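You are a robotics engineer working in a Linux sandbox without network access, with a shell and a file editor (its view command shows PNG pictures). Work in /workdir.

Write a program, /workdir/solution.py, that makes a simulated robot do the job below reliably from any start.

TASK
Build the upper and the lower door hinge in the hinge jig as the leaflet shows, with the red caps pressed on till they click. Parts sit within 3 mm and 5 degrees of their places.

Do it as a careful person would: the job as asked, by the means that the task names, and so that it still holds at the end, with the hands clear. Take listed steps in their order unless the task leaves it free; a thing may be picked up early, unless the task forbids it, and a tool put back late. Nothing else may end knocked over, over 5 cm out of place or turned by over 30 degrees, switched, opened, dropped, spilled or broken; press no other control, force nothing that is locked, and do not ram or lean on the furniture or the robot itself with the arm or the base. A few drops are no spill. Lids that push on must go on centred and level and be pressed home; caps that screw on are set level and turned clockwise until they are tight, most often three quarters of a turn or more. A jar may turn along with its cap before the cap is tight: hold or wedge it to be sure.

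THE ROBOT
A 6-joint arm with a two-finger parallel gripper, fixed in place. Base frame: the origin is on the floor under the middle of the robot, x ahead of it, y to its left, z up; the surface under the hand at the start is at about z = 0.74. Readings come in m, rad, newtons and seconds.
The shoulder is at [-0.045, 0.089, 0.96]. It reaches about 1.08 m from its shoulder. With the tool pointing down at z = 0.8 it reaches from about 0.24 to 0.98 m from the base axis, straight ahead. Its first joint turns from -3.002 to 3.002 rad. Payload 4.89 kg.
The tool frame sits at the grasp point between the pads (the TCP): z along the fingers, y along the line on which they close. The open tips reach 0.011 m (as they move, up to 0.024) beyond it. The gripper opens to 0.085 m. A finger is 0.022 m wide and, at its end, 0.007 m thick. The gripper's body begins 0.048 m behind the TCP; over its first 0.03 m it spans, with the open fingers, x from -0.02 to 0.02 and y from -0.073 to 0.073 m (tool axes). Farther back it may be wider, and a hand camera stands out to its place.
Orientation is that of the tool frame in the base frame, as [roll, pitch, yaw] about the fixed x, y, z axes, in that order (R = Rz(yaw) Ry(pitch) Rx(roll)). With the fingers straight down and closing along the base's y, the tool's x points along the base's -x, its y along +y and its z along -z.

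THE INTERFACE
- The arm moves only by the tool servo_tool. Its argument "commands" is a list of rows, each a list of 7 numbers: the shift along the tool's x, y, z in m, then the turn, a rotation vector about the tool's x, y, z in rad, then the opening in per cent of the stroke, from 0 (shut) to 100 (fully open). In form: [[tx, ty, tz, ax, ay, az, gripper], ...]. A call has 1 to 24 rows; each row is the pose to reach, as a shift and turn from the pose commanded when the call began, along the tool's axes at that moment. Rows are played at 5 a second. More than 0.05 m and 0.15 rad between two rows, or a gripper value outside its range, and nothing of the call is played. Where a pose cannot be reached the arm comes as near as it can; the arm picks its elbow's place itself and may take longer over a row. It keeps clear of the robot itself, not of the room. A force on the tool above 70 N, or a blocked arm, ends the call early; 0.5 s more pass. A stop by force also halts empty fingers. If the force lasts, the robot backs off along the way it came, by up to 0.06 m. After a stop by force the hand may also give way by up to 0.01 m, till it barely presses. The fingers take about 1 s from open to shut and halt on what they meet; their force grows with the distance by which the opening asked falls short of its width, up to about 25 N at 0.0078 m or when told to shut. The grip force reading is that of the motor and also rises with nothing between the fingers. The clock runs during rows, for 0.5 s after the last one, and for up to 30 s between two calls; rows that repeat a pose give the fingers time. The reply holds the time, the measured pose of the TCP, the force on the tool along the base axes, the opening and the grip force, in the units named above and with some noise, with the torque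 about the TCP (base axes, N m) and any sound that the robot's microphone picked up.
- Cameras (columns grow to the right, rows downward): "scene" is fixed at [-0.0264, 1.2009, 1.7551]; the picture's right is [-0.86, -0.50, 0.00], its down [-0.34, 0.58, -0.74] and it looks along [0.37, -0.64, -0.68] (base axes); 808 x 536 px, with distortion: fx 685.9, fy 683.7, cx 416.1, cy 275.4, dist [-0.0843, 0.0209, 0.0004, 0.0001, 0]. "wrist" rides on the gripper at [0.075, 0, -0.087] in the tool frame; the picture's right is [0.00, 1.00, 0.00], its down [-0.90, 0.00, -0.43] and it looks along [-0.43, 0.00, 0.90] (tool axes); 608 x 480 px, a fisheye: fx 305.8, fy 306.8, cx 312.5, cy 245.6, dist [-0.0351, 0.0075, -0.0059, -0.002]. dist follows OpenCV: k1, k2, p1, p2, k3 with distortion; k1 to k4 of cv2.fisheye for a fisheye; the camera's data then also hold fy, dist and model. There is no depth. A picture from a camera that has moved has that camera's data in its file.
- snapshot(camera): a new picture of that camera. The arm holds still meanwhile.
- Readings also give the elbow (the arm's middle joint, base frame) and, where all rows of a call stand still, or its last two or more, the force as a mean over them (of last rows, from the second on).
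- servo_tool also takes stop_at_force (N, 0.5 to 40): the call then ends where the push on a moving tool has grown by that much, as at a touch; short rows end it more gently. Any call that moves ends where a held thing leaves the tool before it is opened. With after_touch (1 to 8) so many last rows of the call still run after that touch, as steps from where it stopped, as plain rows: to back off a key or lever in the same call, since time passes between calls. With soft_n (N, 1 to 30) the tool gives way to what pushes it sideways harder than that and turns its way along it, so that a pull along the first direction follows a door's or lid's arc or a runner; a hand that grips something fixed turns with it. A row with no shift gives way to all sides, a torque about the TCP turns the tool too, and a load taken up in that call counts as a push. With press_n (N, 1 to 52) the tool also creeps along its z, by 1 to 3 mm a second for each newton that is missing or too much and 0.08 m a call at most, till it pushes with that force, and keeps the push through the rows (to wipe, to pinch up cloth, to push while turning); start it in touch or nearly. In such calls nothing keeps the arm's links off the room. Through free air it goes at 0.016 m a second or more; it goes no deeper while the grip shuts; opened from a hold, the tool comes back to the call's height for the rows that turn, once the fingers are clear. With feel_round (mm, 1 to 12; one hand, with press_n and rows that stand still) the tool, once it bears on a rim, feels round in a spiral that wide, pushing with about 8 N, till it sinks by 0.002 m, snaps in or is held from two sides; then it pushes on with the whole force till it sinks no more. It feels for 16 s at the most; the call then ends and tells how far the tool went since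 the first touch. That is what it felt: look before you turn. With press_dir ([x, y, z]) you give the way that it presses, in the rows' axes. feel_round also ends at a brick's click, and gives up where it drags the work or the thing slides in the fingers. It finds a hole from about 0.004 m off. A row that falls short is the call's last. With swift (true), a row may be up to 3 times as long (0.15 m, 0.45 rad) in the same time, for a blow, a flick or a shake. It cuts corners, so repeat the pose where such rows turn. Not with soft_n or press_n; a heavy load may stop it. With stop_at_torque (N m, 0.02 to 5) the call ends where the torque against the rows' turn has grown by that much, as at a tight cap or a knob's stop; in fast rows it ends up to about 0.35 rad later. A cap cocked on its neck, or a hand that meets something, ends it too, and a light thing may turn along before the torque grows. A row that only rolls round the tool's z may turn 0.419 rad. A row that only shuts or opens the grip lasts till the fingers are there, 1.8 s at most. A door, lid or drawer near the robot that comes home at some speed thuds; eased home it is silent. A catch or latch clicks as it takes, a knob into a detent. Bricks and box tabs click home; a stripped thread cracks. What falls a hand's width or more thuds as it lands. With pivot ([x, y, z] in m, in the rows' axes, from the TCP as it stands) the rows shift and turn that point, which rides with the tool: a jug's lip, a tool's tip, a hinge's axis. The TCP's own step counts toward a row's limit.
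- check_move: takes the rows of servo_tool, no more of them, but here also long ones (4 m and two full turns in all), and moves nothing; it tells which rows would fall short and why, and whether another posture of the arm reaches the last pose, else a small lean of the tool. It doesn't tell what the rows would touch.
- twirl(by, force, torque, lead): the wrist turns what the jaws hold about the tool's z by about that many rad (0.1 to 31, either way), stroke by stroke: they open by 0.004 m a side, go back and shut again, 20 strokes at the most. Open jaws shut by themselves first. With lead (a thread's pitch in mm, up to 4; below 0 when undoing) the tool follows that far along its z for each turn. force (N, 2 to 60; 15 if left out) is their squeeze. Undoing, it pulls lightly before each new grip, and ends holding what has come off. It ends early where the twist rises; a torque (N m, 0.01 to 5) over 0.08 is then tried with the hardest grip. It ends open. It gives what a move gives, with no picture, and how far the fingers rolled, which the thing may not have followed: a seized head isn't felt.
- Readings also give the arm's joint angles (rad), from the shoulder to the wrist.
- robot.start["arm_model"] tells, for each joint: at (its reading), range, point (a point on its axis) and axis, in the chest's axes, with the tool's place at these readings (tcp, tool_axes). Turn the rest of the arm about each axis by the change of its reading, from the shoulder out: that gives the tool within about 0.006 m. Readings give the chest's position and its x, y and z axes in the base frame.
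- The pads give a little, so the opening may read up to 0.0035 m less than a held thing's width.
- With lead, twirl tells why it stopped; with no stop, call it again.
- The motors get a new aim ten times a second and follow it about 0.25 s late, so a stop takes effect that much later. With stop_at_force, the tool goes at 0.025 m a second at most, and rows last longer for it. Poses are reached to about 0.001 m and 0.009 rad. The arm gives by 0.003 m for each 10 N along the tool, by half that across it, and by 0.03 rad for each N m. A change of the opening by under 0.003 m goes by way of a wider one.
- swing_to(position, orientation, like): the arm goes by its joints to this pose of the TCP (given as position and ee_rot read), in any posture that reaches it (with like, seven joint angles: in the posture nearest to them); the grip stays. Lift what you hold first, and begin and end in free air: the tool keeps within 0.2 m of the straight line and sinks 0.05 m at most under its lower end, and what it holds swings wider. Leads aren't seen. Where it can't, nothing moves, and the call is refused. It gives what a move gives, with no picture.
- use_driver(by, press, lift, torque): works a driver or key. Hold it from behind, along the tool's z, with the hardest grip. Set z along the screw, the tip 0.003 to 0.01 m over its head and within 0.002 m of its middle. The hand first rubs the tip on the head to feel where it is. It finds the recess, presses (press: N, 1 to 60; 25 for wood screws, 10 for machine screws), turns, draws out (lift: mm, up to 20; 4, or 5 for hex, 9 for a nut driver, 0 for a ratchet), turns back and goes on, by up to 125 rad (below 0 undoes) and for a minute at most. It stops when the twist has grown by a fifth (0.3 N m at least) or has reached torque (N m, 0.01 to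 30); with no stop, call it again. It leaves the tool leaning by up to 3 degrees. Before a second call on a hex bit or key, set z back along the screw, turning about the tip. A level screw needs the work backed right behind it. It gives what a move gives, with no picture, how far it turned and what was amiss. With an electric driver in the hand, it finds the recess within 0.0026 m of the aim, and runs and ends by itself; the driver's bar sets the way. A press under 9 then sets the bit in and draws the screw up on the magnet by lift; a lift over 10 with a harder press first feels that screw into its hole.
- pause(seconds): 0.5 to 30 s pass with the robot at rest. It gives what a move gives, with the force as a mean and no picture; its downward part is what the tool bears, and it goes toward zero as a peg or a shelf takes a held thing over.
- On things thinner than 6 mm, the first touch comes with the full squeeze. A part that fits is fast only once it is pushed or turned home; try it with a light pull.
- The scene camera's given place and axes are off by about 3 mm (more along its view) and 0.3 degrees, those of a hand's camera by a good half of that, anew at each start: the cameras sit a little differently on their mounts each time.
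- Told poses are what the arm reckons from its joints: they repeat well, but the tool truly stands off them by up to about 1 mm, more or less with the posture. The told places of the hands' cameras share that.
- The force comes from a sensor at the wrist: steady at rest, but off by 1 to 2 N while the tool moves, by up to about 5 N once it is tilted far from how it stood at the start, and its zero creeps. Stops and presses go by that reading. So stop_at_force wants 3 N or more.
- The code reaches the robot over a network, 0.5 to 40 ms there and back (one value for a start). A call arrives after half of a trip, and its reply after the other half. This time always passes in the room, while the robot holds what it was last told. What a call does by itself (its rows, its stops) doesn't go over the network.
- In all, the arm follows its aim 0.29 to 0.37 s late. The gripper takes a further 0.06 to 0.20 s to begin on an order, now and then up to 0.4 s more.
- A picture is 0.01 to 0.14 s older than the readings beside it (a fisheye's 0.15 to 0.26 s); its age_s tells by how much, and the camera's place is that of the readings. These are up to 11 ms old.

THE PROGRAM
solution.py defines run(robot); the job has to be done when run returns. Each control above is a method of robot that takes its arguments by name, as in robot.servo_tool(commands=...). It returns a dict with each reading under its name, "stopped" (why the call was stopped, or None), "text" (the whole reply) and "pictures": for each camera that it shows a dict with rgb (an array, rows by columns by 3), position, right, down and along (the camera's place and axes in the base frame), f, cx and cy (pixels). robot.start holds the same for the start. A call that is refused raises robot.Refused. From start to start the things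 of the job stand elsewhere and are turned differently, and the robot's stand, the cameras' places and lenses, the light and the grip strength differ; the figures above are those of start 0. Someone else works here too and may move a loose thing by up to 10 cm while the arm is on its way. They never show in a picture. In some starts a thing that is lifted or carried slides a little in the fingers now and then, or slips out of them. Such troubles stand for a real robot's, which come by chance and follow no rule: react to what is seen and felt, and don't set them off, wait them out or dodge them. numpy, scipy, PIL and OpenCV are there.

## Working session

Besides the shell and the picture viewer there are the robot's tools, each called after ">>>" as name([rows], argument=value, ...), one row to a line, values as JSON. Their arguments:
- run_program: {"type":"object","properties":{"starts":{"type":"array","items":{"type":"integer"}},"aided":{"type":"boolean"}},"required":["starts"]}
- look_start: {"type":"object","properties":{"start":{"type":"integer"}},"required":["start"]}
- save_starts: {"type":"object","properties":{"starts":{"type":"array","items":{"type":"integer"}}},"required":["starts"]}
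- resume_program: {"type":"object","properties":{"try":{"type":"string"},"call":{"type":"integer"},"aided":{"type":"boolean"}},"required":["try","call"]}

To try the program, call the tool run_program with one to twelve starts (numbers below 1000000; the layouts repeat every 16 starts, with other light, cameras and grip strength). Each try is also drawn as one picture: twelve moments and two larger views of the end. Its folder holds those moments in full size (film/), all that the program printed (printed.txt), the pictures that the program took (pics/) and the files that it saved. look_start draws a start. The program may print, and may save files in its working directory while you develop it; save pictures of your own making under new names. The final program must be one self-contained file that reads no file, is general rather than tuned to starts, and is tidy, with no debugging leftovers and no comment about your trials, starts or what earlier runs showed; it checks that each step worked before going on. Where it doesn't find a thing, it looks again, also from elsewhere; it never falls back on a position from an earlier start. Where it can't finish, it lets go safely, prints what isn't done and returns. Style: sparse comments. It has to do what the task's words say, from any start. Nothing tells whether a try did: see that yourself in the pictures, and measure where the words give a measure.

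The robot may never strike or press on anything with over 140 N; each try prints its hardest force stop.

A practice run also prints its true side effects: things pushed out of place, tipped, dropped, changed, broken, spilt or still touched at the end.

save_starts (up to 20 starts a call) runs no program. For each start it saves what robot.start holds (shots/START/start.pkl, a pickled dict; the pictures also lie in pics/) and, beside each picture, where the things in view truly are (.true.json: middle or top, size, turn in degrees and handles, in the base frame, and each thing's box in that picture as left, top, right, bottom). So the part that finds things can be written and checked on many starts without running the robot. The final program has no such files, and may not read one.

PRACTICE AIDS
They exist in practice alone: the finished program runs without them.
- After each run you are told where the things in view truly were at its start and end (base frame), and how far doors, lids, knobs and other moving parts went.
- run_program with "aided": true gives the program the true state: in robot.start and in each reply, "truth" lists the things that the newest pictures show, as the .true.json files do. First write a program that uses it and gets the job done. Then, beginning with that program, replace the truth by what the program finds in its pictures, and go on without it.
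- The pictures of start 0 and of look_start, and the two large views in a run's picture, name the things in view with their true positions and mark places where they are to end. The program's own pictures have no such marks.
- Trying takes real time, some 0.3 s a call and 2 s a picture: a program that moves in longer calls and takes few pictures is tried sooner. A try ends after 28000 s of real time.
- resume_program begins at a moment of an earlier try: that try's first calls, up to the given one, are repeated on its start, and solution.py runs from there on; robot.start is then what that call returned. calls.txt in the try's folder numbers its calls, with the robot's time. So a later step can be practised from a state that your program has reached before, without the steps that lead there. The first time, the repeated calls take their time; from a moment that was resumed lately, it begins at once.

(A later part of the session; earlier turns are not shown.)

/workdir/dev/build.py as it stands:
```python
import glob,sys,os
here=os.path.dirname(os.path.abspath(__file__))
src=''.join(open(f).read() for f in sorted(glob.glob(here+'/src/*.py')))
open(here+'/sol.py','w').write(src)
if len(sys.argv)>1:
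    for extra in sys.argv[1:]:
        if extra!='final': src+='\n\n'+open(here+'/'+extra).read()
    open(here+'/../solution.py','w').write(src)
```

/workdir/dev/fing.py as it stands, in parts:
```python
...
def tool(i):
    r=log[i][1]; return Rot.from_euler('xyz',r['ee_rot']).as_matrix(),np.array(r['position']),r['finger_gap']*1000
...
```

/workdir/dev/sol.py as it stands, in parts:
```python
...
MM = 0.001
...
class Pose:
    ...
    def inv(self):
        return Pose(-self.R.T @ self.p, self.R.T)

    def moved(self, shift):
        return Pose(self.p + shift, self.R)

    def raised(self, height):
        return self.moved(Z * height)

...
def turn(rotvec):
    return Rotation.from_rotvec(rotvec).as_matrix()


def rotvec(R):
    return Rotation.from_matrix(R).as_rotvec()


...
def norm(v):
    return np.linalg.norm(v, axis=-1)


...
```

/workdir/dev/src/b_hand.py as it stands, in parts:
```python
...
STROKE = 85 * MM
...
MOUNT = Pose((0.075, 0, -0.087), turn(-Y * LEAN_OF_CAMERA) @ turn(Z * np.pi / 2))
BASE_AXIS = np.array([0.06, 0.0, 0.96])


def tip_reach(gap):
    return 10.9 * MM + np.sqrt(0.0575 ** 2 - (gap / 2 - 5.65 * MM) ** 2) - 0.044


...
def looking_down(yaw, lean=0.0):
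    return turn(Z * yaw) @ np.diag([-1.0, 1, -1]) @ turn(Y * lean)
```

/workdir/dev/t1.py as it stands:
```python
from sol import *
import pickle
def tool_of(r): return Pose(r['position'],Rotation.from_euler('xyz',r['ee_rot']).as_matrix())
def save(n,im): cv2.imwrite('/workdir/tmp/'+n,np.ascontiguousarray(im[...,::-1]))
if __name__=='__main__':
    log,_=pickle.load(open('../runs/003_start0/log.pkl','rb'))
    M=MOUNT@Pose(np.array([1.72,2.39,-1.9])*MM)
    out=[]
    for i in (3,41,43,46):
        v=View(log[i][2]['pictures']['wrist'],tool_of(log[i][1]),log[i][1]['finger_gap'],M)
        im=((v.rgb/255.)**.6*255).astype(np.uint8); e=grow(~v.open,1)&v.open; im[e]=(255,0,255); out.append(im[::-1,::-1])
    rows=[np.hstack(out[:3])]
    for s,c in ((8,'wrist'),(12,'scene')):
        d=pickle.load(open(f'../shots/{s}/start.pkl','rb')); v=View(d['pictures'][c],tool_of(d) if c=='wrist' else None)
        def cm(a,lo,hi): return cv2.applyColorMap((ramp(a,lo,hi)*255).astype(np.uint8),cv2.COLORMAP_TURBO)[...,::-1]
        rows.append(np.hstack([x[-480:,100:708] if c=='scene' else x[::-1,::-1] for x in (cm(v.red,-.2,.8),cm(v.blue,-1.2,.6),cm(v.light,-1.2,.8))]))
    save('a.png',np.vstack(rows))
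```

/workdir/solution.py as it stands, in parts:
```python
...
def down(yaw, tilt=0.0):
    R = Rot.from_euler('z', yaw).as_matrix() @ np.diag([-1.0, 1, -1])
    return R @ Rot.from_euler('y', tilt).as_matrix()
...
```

View /workdir/tmp/a.png

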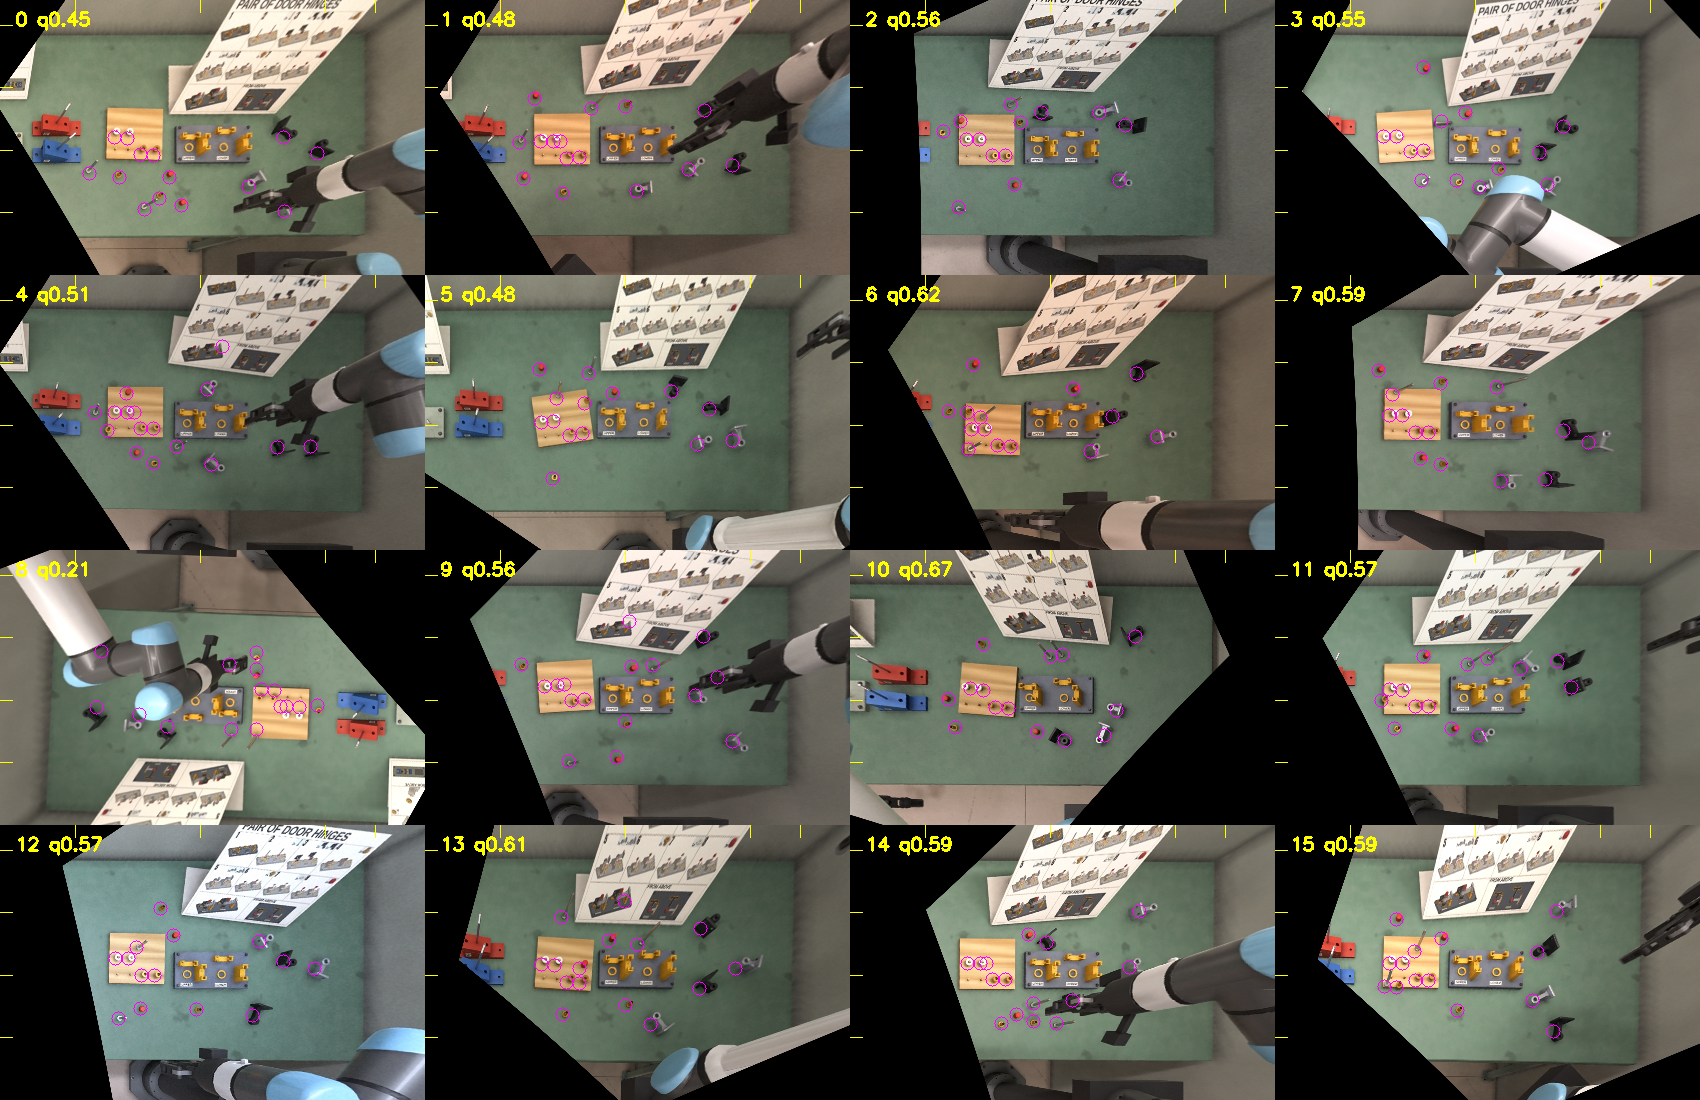

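```bash
cd /workdir/dev
python - <<'E'
import re
s=open('src/b_hand.py').read()
s+='''

def posture(pose):
    """A tool pose as base turn, reach, height and three wrist angles. The joints can follow a straight line of these."""
    wrist = pose.p - HAND * pose.R[:, 2] - BASE_AXIS
    base = np.arctan2(wrist[1], wrist[0]) - np.arcsin(min(1, SIDESTEP / norm(wrist[:2])))
    back = turn(-Z * base)
    angles = Rotation.from_matrix(back @ pose.R @ looking_down(0)).as_euler('YXZ')
    return np.array([base, (back @ (pose.p - BASE_AXIS))[0], pose.p[2], *angles])


def pose_at(q):
    R = Rotation.from_euler('YXZ', q[3:]).as_matrix() @ looking_down(0)
    around = turn(Z * q[0])
    return Pose(BASE_AXIS + around @ (q[1], SIDESTEP + HAND * R[1, 2], q[2] - BASE_AXIS[2]), around @ R)


def skeleton(pose):
    """The elbow, the two ends of the forearm's cross link and the wrist point; None where the arm does not reach."""
    base, _, _, pitch, swing, roll = posture(pose)
    around = turn(Z * base)
    wrist = around.T @ (pose.p - HAND * pose.R[:, 2] - BASE_AXIS)
    joint = wrist - WRIST * np.array([np.cos(pitch), 0, -np.sin(pitch)])
    bend = np.arccos(np.clip((joint[0] ** 2 + joint[2] ** 2 - UPPER_ARM ** 2 - FOREARM ** 2) / (2 * UPPER_ARM * FOREARM), -1, 1))
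    lift = np.arctan2(joint[0], joint[2]) - np.arctan2(FOREARM * np.sin(bend), UPPER_ARM + FOREARM * np.cos(bend))
    if not (0.25 < bend < 2.65 and abs(base) < 2.9 and abs(roll) < 2.98 and abs(swing) < 1.15 and joint[0] > 0.12
            and -0.6 < lift + bend - pitch < 3.4 and norm((pose.p - BASE_AXIS)[:2]) > 0.24):
        return None
    elbow = UPPER_ARM * np.array([np.sin(lift), 0, np.cos(lift)])
    return np.array([elbow, joint * (1, 0, 1), joint, wrist]) @ around.T + BASE_AXIS


def spaced(start, end, step, angle, curved):
    """Poses from start to end, at most a step and an angle apart; curved ones swing round the base."""
    if curved:
        a, b = posture(start), posture(end)
        at = lambda t: pose_at(a + t * (b - a))
    else:
        twist = rotvec(end.R @ start.R.T)
        at = lambda t: Pose(start.p + t * (end.p - start.p), turn(t * twist) @ start.R)
    probes = [at(t) for t in np.linspace(0, 1, 7)]
    need = max(max(norm(b.p - a.p) / step, norm(rotvec(b.R @ a.R.T)) / angle) for a, b in zip(probes, probes[1:]))
    return [at(t) for t in np.linspace(0, 1, int(6 * need) + 2)[1:]]


class Arm:
    """Moves the tool. The servo's rows start from the commanded pose, so that one is tracked as the aim."""

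    def __init__(self, robot):
        self.robot = robot
        self.read(robot.start)
        self.aim, self.opening = self.pose, min(self.gap, STROKE)

    def read(self, reply):
        self.pose = Pose(reply['position'], Rotation.from_euler('xyz', reply['ee_rot']).as_matrix())
        self.gap, self.stopped, self.text = reply['finger_gap'], reply['stopped'], reply['text']
        self.force = np.array(reply.get('mean force', reply['force']), float)

    def follow(self, poses, opening=None, rest=1, **options):
        """Plays the poses; tells whether nothing stopped the arm."""
        self.opening = self.opening if opening is None else float(np.clip(opening, 0, STROKE))
        poses = list(poses) + [poses[-1]] * rest
        while poses:
            count = len(poses) if len(poses) <= 21 else min(21, len(poses) - rest - 2)
            batch, poses = poses[:count], poses[count:]
            steps = [self.aim.inv() @ pose for pose in batch]
            rows = [[*map(float, s.p), *map(float, rotvec(s.R)), 100 * self.opening / STROKE] for s in steps]
            self.read(self.robot.servo_tool(commands=rows, **options))
            start, self.aim = self.aim, batch[-1]
            if self.stopped:
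                way = self.aim.p - start.p
                self.aim = Pose(start.p + way * (way @ (self.pose.p - start.p)) / (way @ way + 1e-12), self.aim.R)
            slack = 2.5 * MM + 0.35 * MM * norm(self.force)
            if norm(self.aim.p - self.pose.p) > slack or norm(rotvec(self.aim.R @ self.pose.R.T)) > 0.03:
                self.aim = self.pose
            if self.stopped:
                return False
        return True

    def move(self, target, opening=None, step=0.04, **options):
        return self.follow(spaced(self.aim, target, step, 0.13, False), opening, **options)

    def shift(self, by, opening=None, **options):
        return self.move(self.aim.moved(by), opening, **options)

    def grip(self, opening):
        return self.follow([self.aim], opening, rest=2)
'''
s=s.replace("BASE_AXIS = np.array([0.06, 0.0, 0.96])\n","BASE_AXIS = np.array([0.06, 0.0, 0.96])\nUPPER_ARM, FOREARM, SIDESTEP, WRIST, HAND = 0.425, 0.392, 0.134, 0.1, 0.242\n")
open('src/b_hand.py','w').write(s)
E
cat > x1.py <<'E'
import pickle
def run(robot):
    arm=Arm(robot); log=[]
    def snap(tag): log.append((tag,arm.pose.p,arm.pose.R,arm.gap,robot.snapshot(camera='wrist')))
    def show(tag):
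        extra=[l for l in arm.text.split('\n') if l.split(':')[0] not in ('t','position','ee_rot','force','torque','finger_gap','grip_force','joint angles','elbow','chest position','chest axes','mean force')]
        print(tag,(arm.pose.p*1000).round(1),((arm.pose.p-arm.aim.p)*1000).round(1),arm.force,arm.gap,extra)
    def swing(t,o=None): arm.follow(spaced(arm.aim,t,0.045,0.135,True),o)
    J=np.array([0.58042,0.2725,0.7544]); ring=[J+[0,0.0675,0],J-[0,0.0675,0]]; H=0.90
    swing(Pose([*ring[0][:2],H],looking_down(0)))
    print(robot.check_move(commands=[[0,0,0.05,0,0,0,50],[-0.5,0,0.05,0,0,0,50]]))
    o=arm.aim; out=[]
    def rec(): out.append((((arm.aim.p-o.p)*1000).round(2)[:2].tolist(),((arm.pose.p-o.p)*1000).round(1).tolist()))
    for i in range(3): arm.shift(0*X,rest=0); rec()
    for d in [Y*.2]*5+[-Y*.2]*6+[X*.2]*4+[-X*.2]*5+[Y*.02]*2+[-Y*.02]*2: arm.shift(d*MM,rest=0); rec()
    for x in out: print(x)
    def exact(p):
        out=[]
        for i in range(3):
            e=arm.pose.p-p; out.append((e*1000).round(1)[:2].tolist())
            if norm(e[:2])<0.00035: break
            a=arm.aim.moved(-e*[1,1,0]); arm.follow([a.raised(0.004),a])
        print('   exact',out)
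    def job(tag,src,yaw,off,w,tz,dst,yaw2,press=False,err=0):
        print('==',tag)
        src=np.array(src)/1000; w*=MM; up=Z*(tz*MM+tip_reach(w))
        R=looking_down(yaw); g=src+R@off+up
        swing(Pose([*g[:2],H],R),w+0.016); arm.move(Pose(g+Z*0.02,R)); exact(g); arm.shift(-Z*0.02)
        held=arm.pose.p-g
        arm.grip(0); show('grip'); arm.shift(Z*(H-g[2]))
        R2=looking_down(yaw2); d=dst+R2@off+up+X*err
        top=0.7544+(0.078 if 'pin' not in tag else 0.007)+up[2]
        swing(Pose([*d[:2],H],R2)); arm.move(Pose([*d[:2],top],R2)); exact(d); snap(tag)
        arm.shift(Z*(d[2]-0.004-top),stop_at_force=5); show('down')
        print('   short by',((arm.pose.p-d)*1000).round(1))
        if arm.pose.p[2]-d[2]>0.002 and not press:
            arm.follow([arm.aim],rest=2,press_n=8,feel_round=3); show('feel'); print('   short by',((arm.pose.p-d)*1000).round(1))
        if press:
            for k in range(10):
                arm.shift(-Z*0.002,rest=2); show('press')
                if arm.force[2]>35 or 'click' in arm.text: break
            arm.shift(Z*0.0003*max(arm.force[2],0)); show('eased')
        snap(tag+' down')
        arm.grip(w+0.012); arm.shift(Z*(H-arm.aim.p[2])); snap(tag+' after')
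        if press:
            arm.grip(0); arm.move(Pose(dst+Z*(0.016+0.0245+0.012),R2)); arm.shift(-Z*0.03,stop_at_force=5); show('touch'); print('   cap top',(arm.pose.p[2]-tip_reach(0)-0.7544)*1000)
            for k in range(8):
                arm.shift(-Z*0.002,rest=2); show('press2')
                if arm.force[2]>45 or 'click' in arm.text: break
            arm.shift(Z*(H-arm.aim.p[2]))
    N=np.zeros(3); r=np.pi/180
    try:
        job('pin',(355,508,740),0,N,10,48,ring[0],0,err=0.0015)
        job('pin',(499.5,727.8,740),0,N,10,48,ring[1],0)
        job('sbr',(596.0,-190.4,740),(66.27+90)*r,np.array([-0.04,0,0]),56,16,ring[0]+Z*0.005,0)
        job('lbr',(632.5,-69.5,740),(-31.49+90)*r,np.array([-0.06,0,0]),56,16,ring[1]+Z*0.005,0)
        job('bush',(400,445,740),0,N,14,6,ring[0]+Z*0.025,0)
        job('bush',(483,608.6,740),0,N,14,6,ring[1]+Z*0.025,0)
        job('sleaf',(438.7,103.5,740),(-147.4+90)*r,np.array([-0.04,0,0]),48,16,ring[0]+Z*0.029,-np.pi/2)
        job('lleaf',(359.9,-76.6,740),(29.94+90)*r,np.array([-0.06,0,0]),48,16,ring[1]+Z*0.029,-np.pi/2)
        job('top',(573,471,750),0,N,24,12.5,ring[0]+Z*0.043,0)
        job('top',(574.9,523,750),0,N,24,12.5,ring[1]+Z*0.043,0)
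        job('washer',(641.2,572.9,759),0,N,26,0.5,ring[0]+Z*0.059,0)
        job('washer',(643,625,759),0,N,26,0.5,ring[1]+Z*0.059,0)
        job('cap',(370,357,740),0,N,22,3,ring[0]+Z*0.063,0,True)
        job('cap',(483.4,405.8,740),0,N,22,3,ring[1]+Z*0.063,0,True)
        swing(Pose([0.55,0.27,0.88],looking_down(0)),0.085); snap('end')
    finally:
        pickle.dump(log,open('log.pkl','wb'))
        print('\n'*3+' '*3000)
E
python build.py x1.py; cat > t5.py <<'E'
from t1 import *
log,_=pickle.load(open('../runs/003_start0/log.pkl','rb'))
for i in range(0,40,4):
    r=log[i][1]; P=tool_of(r); q=posture(P); P2=pose_at(q); sk=skeleton(P)
    print(q.round(3),r['joint angles'],norm(P2.p-P.p).round(6),abs(P2.R-P.R).max().round(6),None if sk is None else sk[0].round(3),r['elbow'])
for p,yaw in (((596,-190.4-30),156.27),((650,-30),58.5),((360,-76),119.9),((450,80),-57.4)):
    P=Pose((p[0]/1000,p[1]/1000,.78),looking_down(np.radians(yaw))); print(posture(P).round(2),skeleton(P) is not None)
E
python t5.py
```

```text
[ 0.011  0.715  1.038 -0.747 -0.009 -0.008] [0.01, 0.354, 0.0, 1.785, 2.887, 1.58, 0.007] 0.0 0.0 [0.207 0.002 1.359] [0.207, 0.008, 1.359]
[ 0.29   0.635  0.83   0.002  0.    -0.289] [0.29, 0.571, 0.0, 1.677, 2.246, 1.571, 0.29] 0.0 0.0 [0.28  0.066 1.318] [0.2779, 0.0719, 1.3181]
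[ 0.29   0.634  0.83  -0.     0.002 -0.286] [0.29, 0.569, 0.0, 1.681, 2.25, 1.569, 0.286] 0.0 0.0 [0.279 0.065 1.318] [0.277, 0.0721, 1.3181]
[ 2.930e-01  5.770e-01  8.300e-01 -0.000e+00 -2.000e-03 -2.892e+00] [0.293, 0.466, 0.0, 1.857, 2.323, 1.573, 2.892] 0.0 0.0 [0.243 0.055 1.34 ] [0.2401, 0.062, 1.34]
[-0.115  0.374  0.8   -0.002  0.    -1.458] [-0.113, 0.173, 0.0, 2.431, 2.604, 1.571, 1.459] 0.0 0.0 [ 0.132 -0.008  1.379] [0.133, -0.0012, 1.379]
[-6.660e-01  2.600e-01  8.000e-01 -1.000e-03  1.000e-03  2.239e+00] [-0.665, -0.079, 0.0, 2.707, 2.628, 1.571, -2.238] 0.0 0.0 None [0.0381, 0.0259, 1.384]
[-0.284  0.633  0.8   -0.002  0.001  0.283] [-0.283, 0.613, 0.0, 1.705, 2.318, 1.571, -0.284] 0.0 0.0 [ 0.294 -0.068  1.308] [0.2959, -0.0618, 1.3081]
[ 0.494  0.535  0.77   0.308  0.158 -0.465] [0.494, 0.602, 0.0, 1.773, 2.066, 1.412, 0.466] 0.0 0.0 [0.272 0.114 1.311] [0.269, 0.12, 1.31]
[ 0.825  0.867  0.84   0.    -0.    -0.824] [0.826, 1.108, 0.0, 0.635, 1.745, 1.571, 0.824] 0.0 0.0 [0.318 0.28  1.149] [0.3129, 0.2842, 1.1499]
[ 0.536  0.753  0.79   0.002 -0.003 -0.534] [0.536, 0.855, 0.0, 1.271, 2.124, 1.574, 0.534] 0.0 0.0 [0.336 0.164 1.239] [0.332, 0.17, 1.2389]
[-0.62  0.56  0.78  0.    0.   -2.93] True
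[-0.28  0.58  0.78  0.    0.    1.3 ] True
[-0.7   0.28  0.78  0.    0.    2.79] False
[-0.14  0.37  0.78  0.    0.   -0.86] True
```

```bash
cd /workdir/dev; sed -i 's/0.25 < bend < 2.65/0.25 < bend < 2.8/' src/b_hand.py; python build.py x1.py
```

```text
(no output)
```

>>> run_program(starts=[0])

```text
start 0: the program ran to its end; ended at 454 s after 319 calls; force stops 0; side effects: none; picture: runs/005_start0/film.png
truly, at the start (base frame, m): hinge pin middle [0.499, 0.728, 0.777], turned -43.0 degrees; short hinge bracket middle [0.581, -0.184, 0.76], turned 66.0 degrees; short hinge leaf middle [0.447, 0.091, 0.758], turned -147.0 degrees; flanged bush middle [0.4, 0.445, 0.748], turned 130.0 degrees; flanged bush middle [0.575, 0.523, 0.758], turned -92.0 degrees; nylon washer middle [0.643, 0.625, 0.761], turned -92.0 degrees; hinge pin middle [0.355, 0.508, 0.777], turned -76.0 degrees; long hinge bracket middle [0.645, -0.048, 0.76], turned -31.0 degrees; long hinge leaf middle [0.347, -0.055, 0.758], turned 30.0 degrees; flanged bush middle [0.482, 0.608, 0.748], turned 30.0 degrees; flanged bush middle [0.573, 0.471, 0.758], turned -92.0 degrees; nylon washer middle [0.641, 0.573, 0.761], turned -92.0 degrees; red locking cap middle [0.37, 0.357, 0.748], turned -172.0 degrees; red locking cap middle [0.483, 0.406, 0.748], turned -97.0 degrees
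truly, at the end (base frame, m): short hinge bracket middle [0.596, 0.34, 0.78], turned -90.0 degrees; short hinge leaf middle [0.58, 0.325, 0.802], turned 179.0 degrees; flanged bush middle [0.58, 0.205, 0.803], turned -98.0 degrees; nylon washer middle [0.58, 0.205, 0.813], turned -96.0 degrees; long hinge bracket middle [0.605, 0.205, 0.78], turned -90.0 degrees; long hinge leaf middle [0.581, 0.18, 0.801], turned 180.0 degrees; flanged bush middle [0.459, 0.693, 0.748], turned 29.0 degrees; flanged bush middle [0.581, 0.34, 0.806], turned -91.0 degrees; nylon washer middle [0.581, 0.34, 0.816], turned -91.0 degrees; red locking cap middle [0.58, 0.34, 0.827], turned -178.0 degrees; red locking cap middle [0.58, 0.205, 0.827], turned -105.0 degrees; leaflet middle [0.816, 0.197, 0.873], turned -90.0 degrees; peg board middle [0.64, 0.547, 0.753], turned -92.0 degrees
```

```bash
cd /workdir; grep -v '^\s*$' runs/005_start0/printed.txt | cut -c1-260
```

```text
{'stopped': None, 'text': 'would fall short: row 2 (row 2: joint 3 at its end (1 is at the shoulder); short by 0.169 m and 0.0 rad; no clear posture reaches the last pose from here)', 'would fall short': 'row 2 (row 2: joint 3 at its end (1 is at the shoulder)
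([0.0, 0.0], [0.3, -0.6, -0.2])
([0.0, 0.0], [0.2, -0.6, -0.2])
([0.0, 0.0], [0.3, -0.6, -0.2])
([0.0, 0.2], [0.3, -0.6, -0.2])
([0.0, 0.4], [-0.3, 0.1, 0.0])
([0.0, 0.6], [-0.3, 0.1, 0.0])
([0.0, 0.8], [-0.3, 0.1, 0.0])
([0.0, 1.0], [-0.3, 0.1, 0.0])
([0.0, 0.8], [-0.3, 0.1, 0.0])
([0.0, 0.6], [-0.3, 0.1, 0.0])
([0.0, 0.4], [-0.3, 0.1, 0.0])
([0.0, 0.2], [-0.3, 0.1, 0.0])
([0.0, 0.0], [0.1, -0.7, -0.2])
([0.0, -0.2], [0.1, -0.7, -0.2])
([0.2, -0.2], [0.1, -0.7, -0.2])
([0.4, -0.2], [0.1, -0.7, -0.2])
([0.6, -0.2], [0.1, -0.7, -0.2])
([0.8, -0.2], [1.1, -0.2, 0.1])
([0.6, -0.2], [1.0, -0.2, 0.0])
([0.4, -0.2], [0.2, -0.8, -0.2])
([0.2, -0.2], [0.2, -0.8, -0.1])
([0.0, -0.2], [0.2, -0.8, -0.1])
([-0.2, -0.2], [0.2, -0.8, -0.1])
([-0.2, -0.18], [0.2, -0.8, -0.1])
([-0.2, -0.16], [0.2, -0.8, -0.1])
([-0.2, -0.18], [0.2, -0.8, -0.1])
([-0.2, -0.2], [0.2, -0.8, -0.1])
== pin
   exact [[0.2, -0.2]]
grip [355.2 507.8 812.8] [ 0.2 -0.2  0.4] [ 0.18 -0.03  0.29] 0.0096 ["joints allow a turn about the tool's z of: [2.094, -3.84]"]
   exact [[0.2, -0.5], [-0.0, 0.0]]
down [581.3 339.9 830.2] [-0.4 -0.6 -0. ] [-0.1  0.2 -1. ] 0.0096 ["joints allow a turn about the tool's z of: [2.618, -3.316]", "stopped in row 2: the force on the tool changed by as much as was asked; the commanded pose now lies on the row's line, as far alo
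   short by [-0.6 -0.1  3.4]
feel [582.1 338.7 825.4] [0. 0. 0.] [-0.7   0.08  7.3 ] 0.0099 ["joints allow a turn about the tool's z of: [2.618, -3.316]", 'the tool went since the first touch: [0.0007, -0.0015, -0.0011]']
   short by [ 0.2 -1.3 -1.4]
== pin
   exact [[0.9, 0.0], [0.0, -0.5], [-0.7, 0.5]]
grip [500.3 727.7 812.4] [ 1.  -0.1  0. ] [0.14 0.14 0.38] 0.0099 ["joints allow a turn about the tool's z of: [2.094, -3.84]"]
   exact [[1.8, -0.3], [-0.3, 0.4], [-0.0, -0.2]]
down [581.  204.7 826.1] [ 2.  -0.2 -0. ] [0.  0.4 0.8] 0.0099 ["joints allow a turn about the tool's z of: [2.793, -3.142]", "stopped in row 2: the force on the tool changed by as much as was asked; the commanded pose now lies on the row's line, as far along 
   short by [ 0.6 -0.3 -0.7]
== sbr
   exact [[0.0, 0.5], [0.0, 0.5], [-0.6, -0.7]]
grip [ 559.5 -173.8  776.1] [-0.4  0.8  0.2] [-0.1   0.06  0.44] 0.0559 ["joints allow a turn about the tool's z of: [0.0, -5.934]"]
   exact [[-1.0, 0.3], [0.2, 0.2]]
down [620.6 340.1 815.6] [-0.8  0.4 -0. ] [ 0.1  0.7 -2.5] 0.0559 ["joints allow a turn about the tool's z of: [2.618, -3.316]", "stopped in row 2: the force on the tool changed by as much as was asked; the commanded pose now lies on the row's line, as far alo
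   short by [ 0.2  0.1 20.3]
feel [621.3 340.  796.4] [0. 0. 0.] [-0.36  0.25  3.11] 0.0559 ["joints allow a turn about the tool's z of: [2.618, -3.316]", 'the tool went since the first touch: [0.0007, -0.0002, -0.0189]', 'stopped in row 3: it sank and bears again, or is held from two sid
   short by [0.9 0.  1.1]
== lbr
   exact [[-0.9, 0.2], [0.9, -0.4], [-0.4, 0.2]]
grip [663.9 -18.7 776. ] [-0.5 -0.3  0.1] [-0.11  0.44  0.17] 0.0559 ["joints allow a turn about the tool's z of: [4.189, -1.745]"]
   exact [[-0.1, 0.3]]
down [640.3 204.8 796.2] [-0.1 -0.2 -0. ] [ 0.3  0.3 -2.3] 0.0559 ["joints allow a turn about the tool's z of: [2.793, -3.142]", "stopped in row 3: the force on the tool changed by as much as was asked; the commanded pose now lies on the row's line, as far alo
   short by [-0.1 -0.2  0.9]
== bush
   exact [[-0.4, -0.5], [0.7, 0.0], [-0.7, 0.4]]
grip [400.5 445.  771.2] [ 0.1 -0.1  0.8] [-0.04 -0.01  0.29] 0.014 ["joints allow a turn about the tool's z of: [2.269, -3.665]"]
   exact [[0.2, -0.4], [-0.3, 0.3], [-0.1, -0.5]]
down [580.5 340.5 811.2] [-0.2 -0.1 -0. ] [0.1 0.5 0.7] 0.014 ["joints allow a turn about the tool's z of: [2.618, -3.316]", "stopped in row 3: the force on the tool changed by as much as was asked; the commanded pose now lies on the row's line, as far along a
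   short by [0.1 0.5 1.4]
== bush
   exact [[-0.1, 0.0]]
grip [482.8 608.7 770.7] [-0.2  0.1  0.3] [-0.27  0.4   0.44] 0.0 ["joints allow a turn about the tool's z of: [2.269, -3.84]"]
   exact [[0.6, -0.1], [-0.5, -0.4], [0.1, 0.9]]
down [580.1 204.7 851.6] [-0.2  0.1 -0. ] [-0.4  0.3  1. ] 0.0 ["joints allow a turn about the tool's z of: [2.793, -3.142]", "stopped in row 1: the force on the tool changed by as much as was asked; the commanded pose now lies on the row's line, as far along 
   short by [-0.3 -0.3 41.8]
feel [579.6 202.4 851.9] [-0.7 -2.2  0.3] [-0.19  1.53  7.95] 0.0 ["joints allow a turn about the tool's z of: [2.793, -3.142]", 'the tool went since the first touch: [-0.001, -0.0024, 0.0003]']
   short by [-0.8 -2.6 42.1]
== sleaf
   exact [[0.2, 0.5], [0.2, 0.5], [-0.1, -0.9]]
grip [459.9  70.1 776.9] [ 0.1  0.4 -0.5] [0.   0.33 0.3 ] 0.0481 ["joints allow a turn about the tool's z of: [2.094, -3.84]"]
   exact [[0.6, 0.6], [0.1, -0.4], [-0.1, 0.4]]
down [580.2 299.9 821.3] [ 0.3  0.5 -0. ] [ 0.1  0.3 -2.1] 0.0481 ["joints allow a turn about the tool's z of: [1.047, -4.887]", "stopped in row 3: the force on the tool changed by as much as was asked; the commanded pose now lies on the row's line, as far alo
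   short by [-0.2 -0.1  0.5]
== lleaf
   exact [[0.6, 0.9], [0.1, -0.4], [-0.4, 0.6]]
grip [330.2 -24.8 777.1] [ 0.7  0.9 -0.3] [0.   0.36 0.36] 0.0481 ["joints allow a turn about the tool's z of: [5.76, -0.349]"]
   exact [[0.4, 0.3], [0.3, 0.2]]
down [581.3 145.3 821.5] [ 1.3  0.6 -0. ] [-0.3  0.8 -2.6] 0.0481 ["joints allow a turn about the tool's z of: [1.396, -4.538]", "stopped in row 3: the force on the tool changed by as much as was asked; the commanded pose now lies on the row's line, as far alo
   short by [0.9 0.3 0.7]
== top
   exact [[1.4, 0.6], [0.2, -0.1]]
grip [573.5 471.  787.1] [1.9 0.6 0.6] [-0.17  0.62  0.4 ] 0.0239 ["joints allow a turn about the tool's z of: [2.443, -3.491]"]
   exact [[1.4, 0.6], [0.3, -0.1]]
down [580.9 339.9 835.3] [ 1.9  0.5 -0. ] [-0.5  0.1  0.7] 0.0239 ["joints allow a turn about the tool's z of: [2.618, -3.316]", "stopped in row 2: the force on the tool changed by as much as was asked; the commanded pose now lies on the row's line, as far alo
   short by [ 0.5 -0.1  1.4]
== top
   exact [[1.4, 0.7], [0.7, 0.2], [-0.4, -0.2]]
grip [574.6 522.5 786.6] [1.4 0.2 0.1] [-0.21  0.44  0.28] 0.0239 ["joints allow a turn about the tool's z of: [2.443, -3.665]"]
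   exact [[2.1, 1.1], [-0.3, -0.4], [0.6, 0.2]]
down [580.4 205.1 842.4] [ 2.3  1.  -0. ] [ 0.  -0.1 -0.6] 0.0239 ["joints allow a turn about the tool's z of: [2.793, -3.142]", "stopped in row 1: the force on the tool changed by as much as was asked; the commanded pose now lies on the row's line, as far alo
   short by [-0.   0.1  8.5]
feel [580.4 206.7 831.2] [0. 0. 0.] [-0.58  2.22  6.62] 0.0239 ["joints allow a turn about the tool's z of: [2.793, -3.142]", 'the tool went since the first touch: [0.0, 0.0013, -0.0005]', 'stopped in row 3: it sank and bears again, or is held from two sides; 
   short by [-0.   1.7 -2.7]
== washer
   exact [[-0.8, 0.4], [0.2, 0.0]]
grip [641.3 572.6 783.8] [-0.7  0.1  0.4] [-0.21  0.06  0.28] 0.026 ["joints allow a turn about the tool's z of: [2.443, -3.665]"]
   exact [[-0.4, -0.1], [-0.3, -0.1]]
down [580.5 340.2 838.4] [-0.3  0.1 -0. ] [-0.1  0.3  0.8] 0.026 ["joints allow a turn about the tool's z of: [2.618, -3.316]", "stopped in row 2: the force on the tool changed by as much as was asked; the commanded pose now lies on the row's line, as far alon
   short by [0.1 0.2 0.6]
== washer
   exact [[-0.6, 0.1], [-0.6, 0.1], [0.8, 0.2]]
grip [642.8 624.5 784.3] [-0.6 -0.1  0.9] [-0.2   0.43  0.29] 0.026 ["joints allow a turn about the tool's z of: [2.269, -3.665]"]
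   exact [[-0.5, 0.1], [0.9, -0.4], [-0.7, 0.9]]
down [580.8 205.1 836.5] [ 0.   0.7 -0. ] [-0.3  0.8  0.3] 0.026 ["joints allow a turn about the tool's z of: [2.793, -3.142]", "stopped in row 2: the force on the tool changed by as much as was asked; the commanded pose now lies on the row's line, as far alon
   short by [ 0.4  0.1 -1.3]
== cap
   exact [[-0.1, -0.2]]
grip [369.9 357.  767.4] [-0.1  0.   0.2] [-0.05  0.33  0.05] 0.0216 ["joints allow a turn about the tool's z of: [2.443, -3.491]"]
   exact [[-0.2, 0.6], [0.4, -0.3], [0.1, 0.3]]
down [580.6 340.3 846. ] [ 0.3  0.6 -0. ] [ 0.1  0.3 -1.4] 0.0216 ["joints allow a turn about the tool's z of: [2.618, -3.316]", 'heard: snap', "stopped in row 2: the force on the tool changed by as much as was asked; the commanded pose now lies on the row's l
   short by [0.2 0.3 1.4]
press [580.6 340.2 846. ] [0.3 0.5 2. ] [-0.62 -0.06  2.55] 0.0216 ["joints allow a turn about the tool's z of: [2.618, -3.316]"]
press [580.7 340.3 845.9] [0.4 0.6 3.9] [-1.13 -0.19  7.18] 0.0216 ["joints allow a turn about the tool's z of: [2.618, -3.316]"]
press [580.9 340.3 845.9] [0.6 0.6 5.9] [-2.15 -0.51 11.65] 0.0216 ["joints allow a turn about the tool's z of: [2.618, -3.316]"]
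press [581.1 340.4 845.8] [0.8 0.7 7.8] [-2.89 -0.83 16.05] 0.0216 ["joints allow a turn about the tool's z of: [2.618, -3.316]"]
press [581.6 340.5 844.4] [1.3 0.8 8.4] [-2.99 -0.7  18.05] 0.0216 ["joints allow a turn about the tool's z of: [2.618, -3.316]"]
press [581.5 340.3 842.5] [1.2 0.6 8.5] [-2.15 -0.2  18.53] 0.0213 ["joints allow a turn about the tool's z of: [2.618, -3.316]"]
press [581.5 340.3 842.5] [0. 0. 0.] [-3.02 -0.29 22.38] 0.0213 ["joints allow a turn about the tool's z of: [2.618, -3.316]"]
press [581.5 340.4 842.4] [0.  0.1 1.9] [-3.57 -1.21 26.78] 0.0213 ["joints allow a turn about the tool's z of: [2.618, -3.316]"]
press [581.6 340.4 842.3] [0.1 0.1 3.8] [-4.97 -0.75 31.07] 0.0213 ["joints allow a turn about the tool's z of: [2.618, -3.316]"]
press [581.6 340.6 842.1] [0.1 0.3 5.6] [-5.1  -2.64 35.18] 0.0213 ["joints allow a turn about the tool's z of: [2.618, -3.316]"]
eased [581.7 340.4 842.3] [ 0.2  0.1 -4.8] [-0.7  1.  11.7] 0.0213 ["joints allow a turn about the tool's z of: [2.618, -3.316]"]
touch [580.4 339.9 858.7] [-0.  -0.1 -0. ] [-0.4  0.   1.1] 0.0 ["joints allow a turn about the tool's z of: [2.618, -3.316]", "stopped in row 1: the force on the tool changed by as much as was asked; the commanded pose now lies on the row's line, as far along
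   cap top 80.17826025014618
press2 [580.5 340.  858.7] [0.1 0.  2. ] [-0.7  -0.11  4.65] 0.0 ["joints allow a turn about the tool's z of: [2.618, -3.316]"]
press2 [580.8 340.1 858.6] [0.4 0.1 3.9] [-1.49 -0.28  9.07] 0.0 ["joints allow a turn about the tool's z of: [2.618, -3.316]"]
press2 [581.  340.1 858.6] [0.6 0.1 5.9] [-2.45 -0.77 13.07] 0.0 ["joints allow a turn about the tool's z of: [2.618, -3.316]"]
press2 [580.7 339.9 858.5] [ 0.3 -0.1  7.8] [-2.21 -0.14 17.46] 0.0 ["joints allow a turn about the tool's z of: [2.618, -3.316]"]
press2 [580.9 340.2 858.4] [0.5 0.2 9.7] [-2.78 -1.2  21.87] 0.0 ["joints allow a turn about the tool's z of: [2.618, -3.316]"]
press2 [580.9 340.1 858.4] [0. 0. 0.] [-3.15 -0.62 26.1 ] 0.0 ["joints allow a turn about the tool's z of: [2.618, -3.316]"]
press2 [581.1 340.1 858.4] [0.2 0.  2. ] [-3.89 -0.73 30.6 ] 0.0 ["joints allow a turn about the tool's z of: [2.618, -3.316]"]
press2 [581.2 340.3 858.3] [0.3 0.2 3.9] [-4.66 -1.99 34.86] 0.0 ["joints allow a turn about the tool's z of: [2.618, -3.316]"]
== cap
   exact [[-0.2, 0.1]]
grip [483.2 406.5 768. ] [-0.2  0.7  0.8] [-0.45  0.3   0.01] 0.0216 ["joints allow a turn about the tool's z of: [2.443, -3.491]"]
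   exact [[-0.6, -0.1], [0.5, 0.6], [-0.1, 0.3]]
down [580.1 205.  846.5] [-0.5  0.5 -0. ] [ 0.3  1.  -2.1] 0.0216 ["joints allow a turn about the tool's z of: [2.793, -3.142]", 'heard: snap', "stopped in row 2: the force on the tool changed by as much as was asked; the commanded pose now lies on the row's l
   short by [-0.3 -0.   1.9]
press [580.2 205.  846.4] [-0.4  0.5  1.9] [-0.47  0.44  2.1 ] 0.0216 ["joints allow a turn about the tool's z of: [2.793, -3.142]"]
press [580.4 205.1 846.4] [-0.2  0.6  3.9] [-1.32  0.24  7.31] 0.0216 ["joints allow a turn about the tool's z of: [2.793, -3.142]"]
press [580.2 205.  846.4] [-0.4  0.5  5.9] [-0.86  1.09 11.67] 0.0216 ["joints allow a turn about the tool's z of: [2.793, -3.142]"]
press [580.6 204.9 846.3] [0.  0.4 7.8] [-1.76  0.83 16.39] 0.0216 ["joints allow a turn about the tool's z of: [2.793, -3.142]"]
press [580.9 205.  845.3] [0.3 0.5 8.8] [-1.84  0.99 18.62] 0.0216 ["joints allow a turn about the tool's z of: [2.793, -3.142]"]
press [581.2 205.1 843.2] [0.6 0.6 8.7] [-1.27  0.26 18.71] 0.0216 ["joints allow a turn about the tool's z of: [2.793, -3.142]"]
press [581.4 205.3 841.8] [0.8 0.8 9.3] [-1.75  1.12 20.47] 0.0213 ["joints allow a turn about the tool's z of: [2.793, -3.142]"]
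press [581.4 205.2 840.3] [0.8 0.7 9.8] [-1.56 -0.33 21.26] 0.0213 ["joints allow a turn about the tool's z of: [2.793, -3.142]"]
press [581.4 204.9 840.2] [0. 0. 0.] [-2.17  1.49 24.46] 0.0213 ["joints allow a turn about the tool's z of: [2.793, -3.142]"]
press [581.4 205.1 839.8] [0.  0.2 1.6] [-2.03  0.32 28.06] 0.0213 ["joints allow a turn about the tool's z of: [2.793, -3.142]"]
eased [581.  205.1 840. ] [0. 0. 0.] [2.2 0.6 8.2] 0.0213 ["joints allow a turn about the tool's z of: [2.793, -3.142]"]
touch [581.1 204.9 858.6] [ 0.7 -0.1 -0. ] [-0.6  0.3  0.4] 0.0 ["joints allow a turn about the tool's z of: [2.793, -3.142]", "stopped in row 1: the force on the tool changed by as much as was asked; the commanded pose now lies on the row's line, as far along
   cap top 80.0782602501462
press2 [581.2 204.9 858.5] [ 0.8 -0.1  1.9] [-1.17  0.16  4.67] 0.0 ["joints allow a turn about the tool's z of: [2.793, -3.142]"]
press2 [581.5 205.  858.5] [ 1.1 -0.   3.9] [-2.05  0.09  9.18] 0.0 ["joints allow a turn about the tool's z of: [2.793, -3.142]"]
press2 [581.4 204.9 858.4] [ 1.  -0.1  5.8] [-1.78  0.7  14.4 ] 0.0 ["joints allow a turn about the tool's z of: [2.793, -3.142]"]
press2 [581.2 204.7 858.3] [ 0.8 -0.3  7.7] [-2.26  0.75 18.8 ] 0.0 ["joints allow a turn about the tool's z of: [2.793, -3.142]"]
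press2 [582.  204.9 858.4] [ 1.6 -0.1  9.8] [-4.32  0.07 23.67] 0.0 ["joints allow a turn about the tool's z of: [2.793, -3.142]"]
press2 [581.9 204.8 858.3] [ 1.5 -0.2 11.7] [-4.26  0.47 28.02] 0.0 ["joints allow a turn about the tool's z of: [2.793, -3.142]"]
press2 [582.  204.8 858.3] [ 1.6 -0.2 13.7] [-5.01  0.64 32.5 ] 0.0 ["joints allow a turn about the tool's z of: [2.793, -3.142]"]
press2 [581.9 205.1 858.2] [0. 0. 0.] [-5.27 -1.   37.05] 0.0 ["joints allow a turn about the tool's z of: [2.793, -3.142]"]
```

View /workdir/runs/005_start0/film.png

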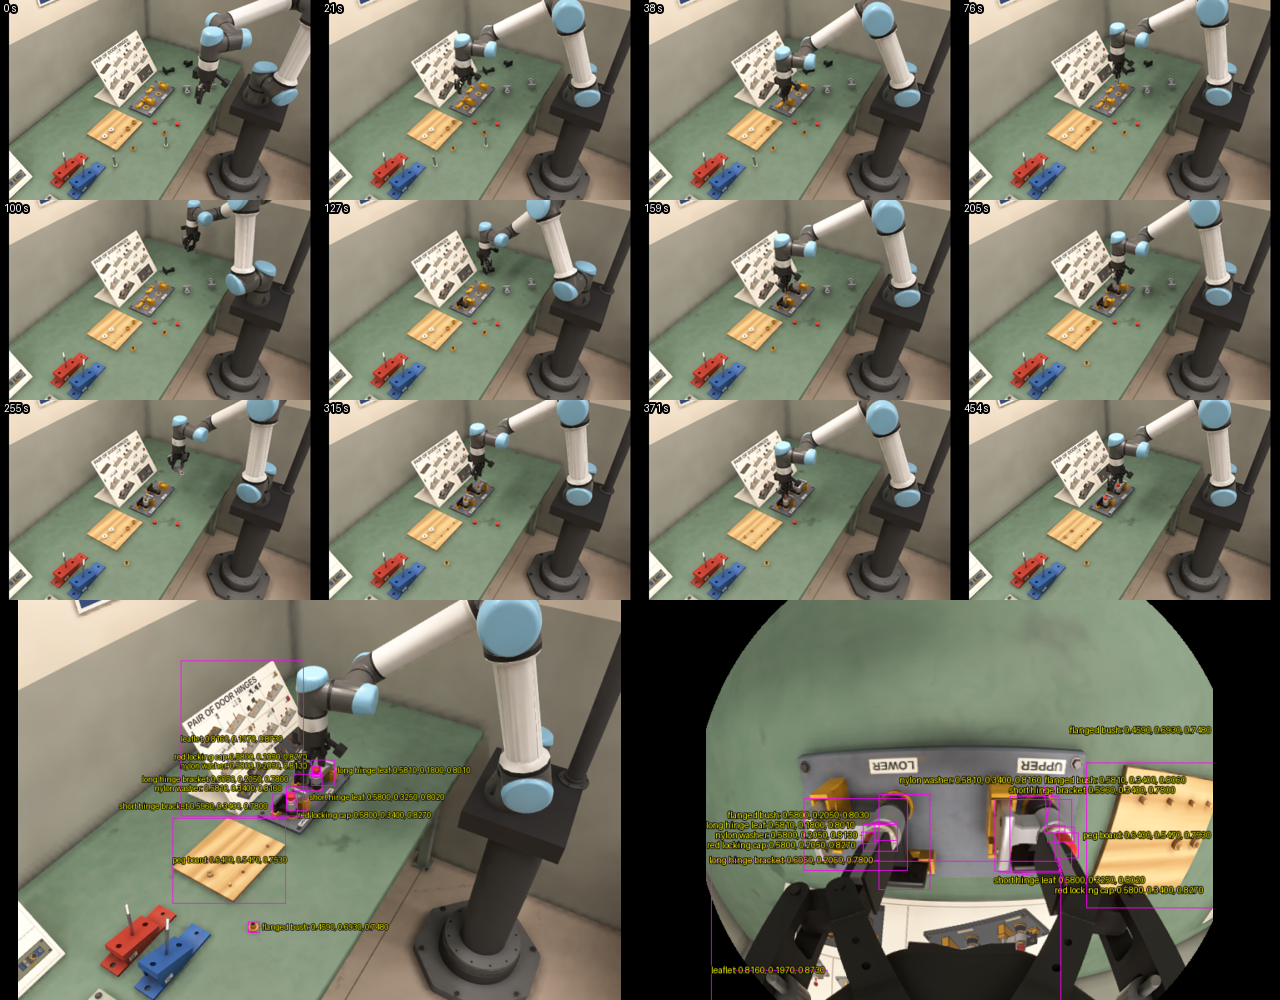

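```bash
cd /workdir/dev
cat > t6.py <<'E'
from t1 import *
log=pickle.load(open('../runs/005_start0/log.pkl','rb'))
print([(i,l[0]) for i,l in enumerate(log)])
ims=[]
for i in (0,1,2,6,8,12,14,18,20,24,26,30,32,36,38):
    im=log[i][4]['pictures']['wrist']['rgb'][130:400,170:450][::-1,::-1]
    im=cv2.resize(im,None,fx=1.4,fy=1.4,interpolation=cv2.INTER_CUBIC); im=((im/255.)**.75*255).astype(np.uint8); cv2.putText(im,f'{i} {log[i][0]}',(5,20),0,.6,(255,255,0),2); ims.append(im)
save('a.png',np.vstack([np.hstack(ims[i:i+5]) for i in (0,5,10)]))
E
python t6.py
```

```text
[(0, 'pin'), (1, 'pin down'), (2, 'pin after'), (3, 'pin'), (4, 'pin down'), (5, 'pin after'), (6, 'sbr'), (7, 'sbr down'), (8, 'sbr after'), (9, 'lbr'), (10, 'lbr down'), (11, 'lbr after'), (12, 'bush'), (13, 'bush down'), (14, 'bush after'), (15, 'bush'), (16, 'bush down'), (17, 'bush after'), (18, 'sleaf'), (19, 'sleaf down'), (20, 'sleaf after'), (21, 'lleaf'), (22, 'lleaf down'), (23, 'lleaf after'), (24, 'top'), (25, 'top down'), (26, 'top after'), (27, 'top'), (28, 'top down'), (29, 'top after'), (30, 'washer'), (31, 'washer down'), (32, 'washer after'), (33, 'washer'), (34, 'washer down'), (35, 'washer after'), (36, 'cap'), (37, 'cap down'), (38, 'cap after'), (39, 'cap'), (40, 'cap down'), (41, 'cap after'), (42, 'end')]
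```

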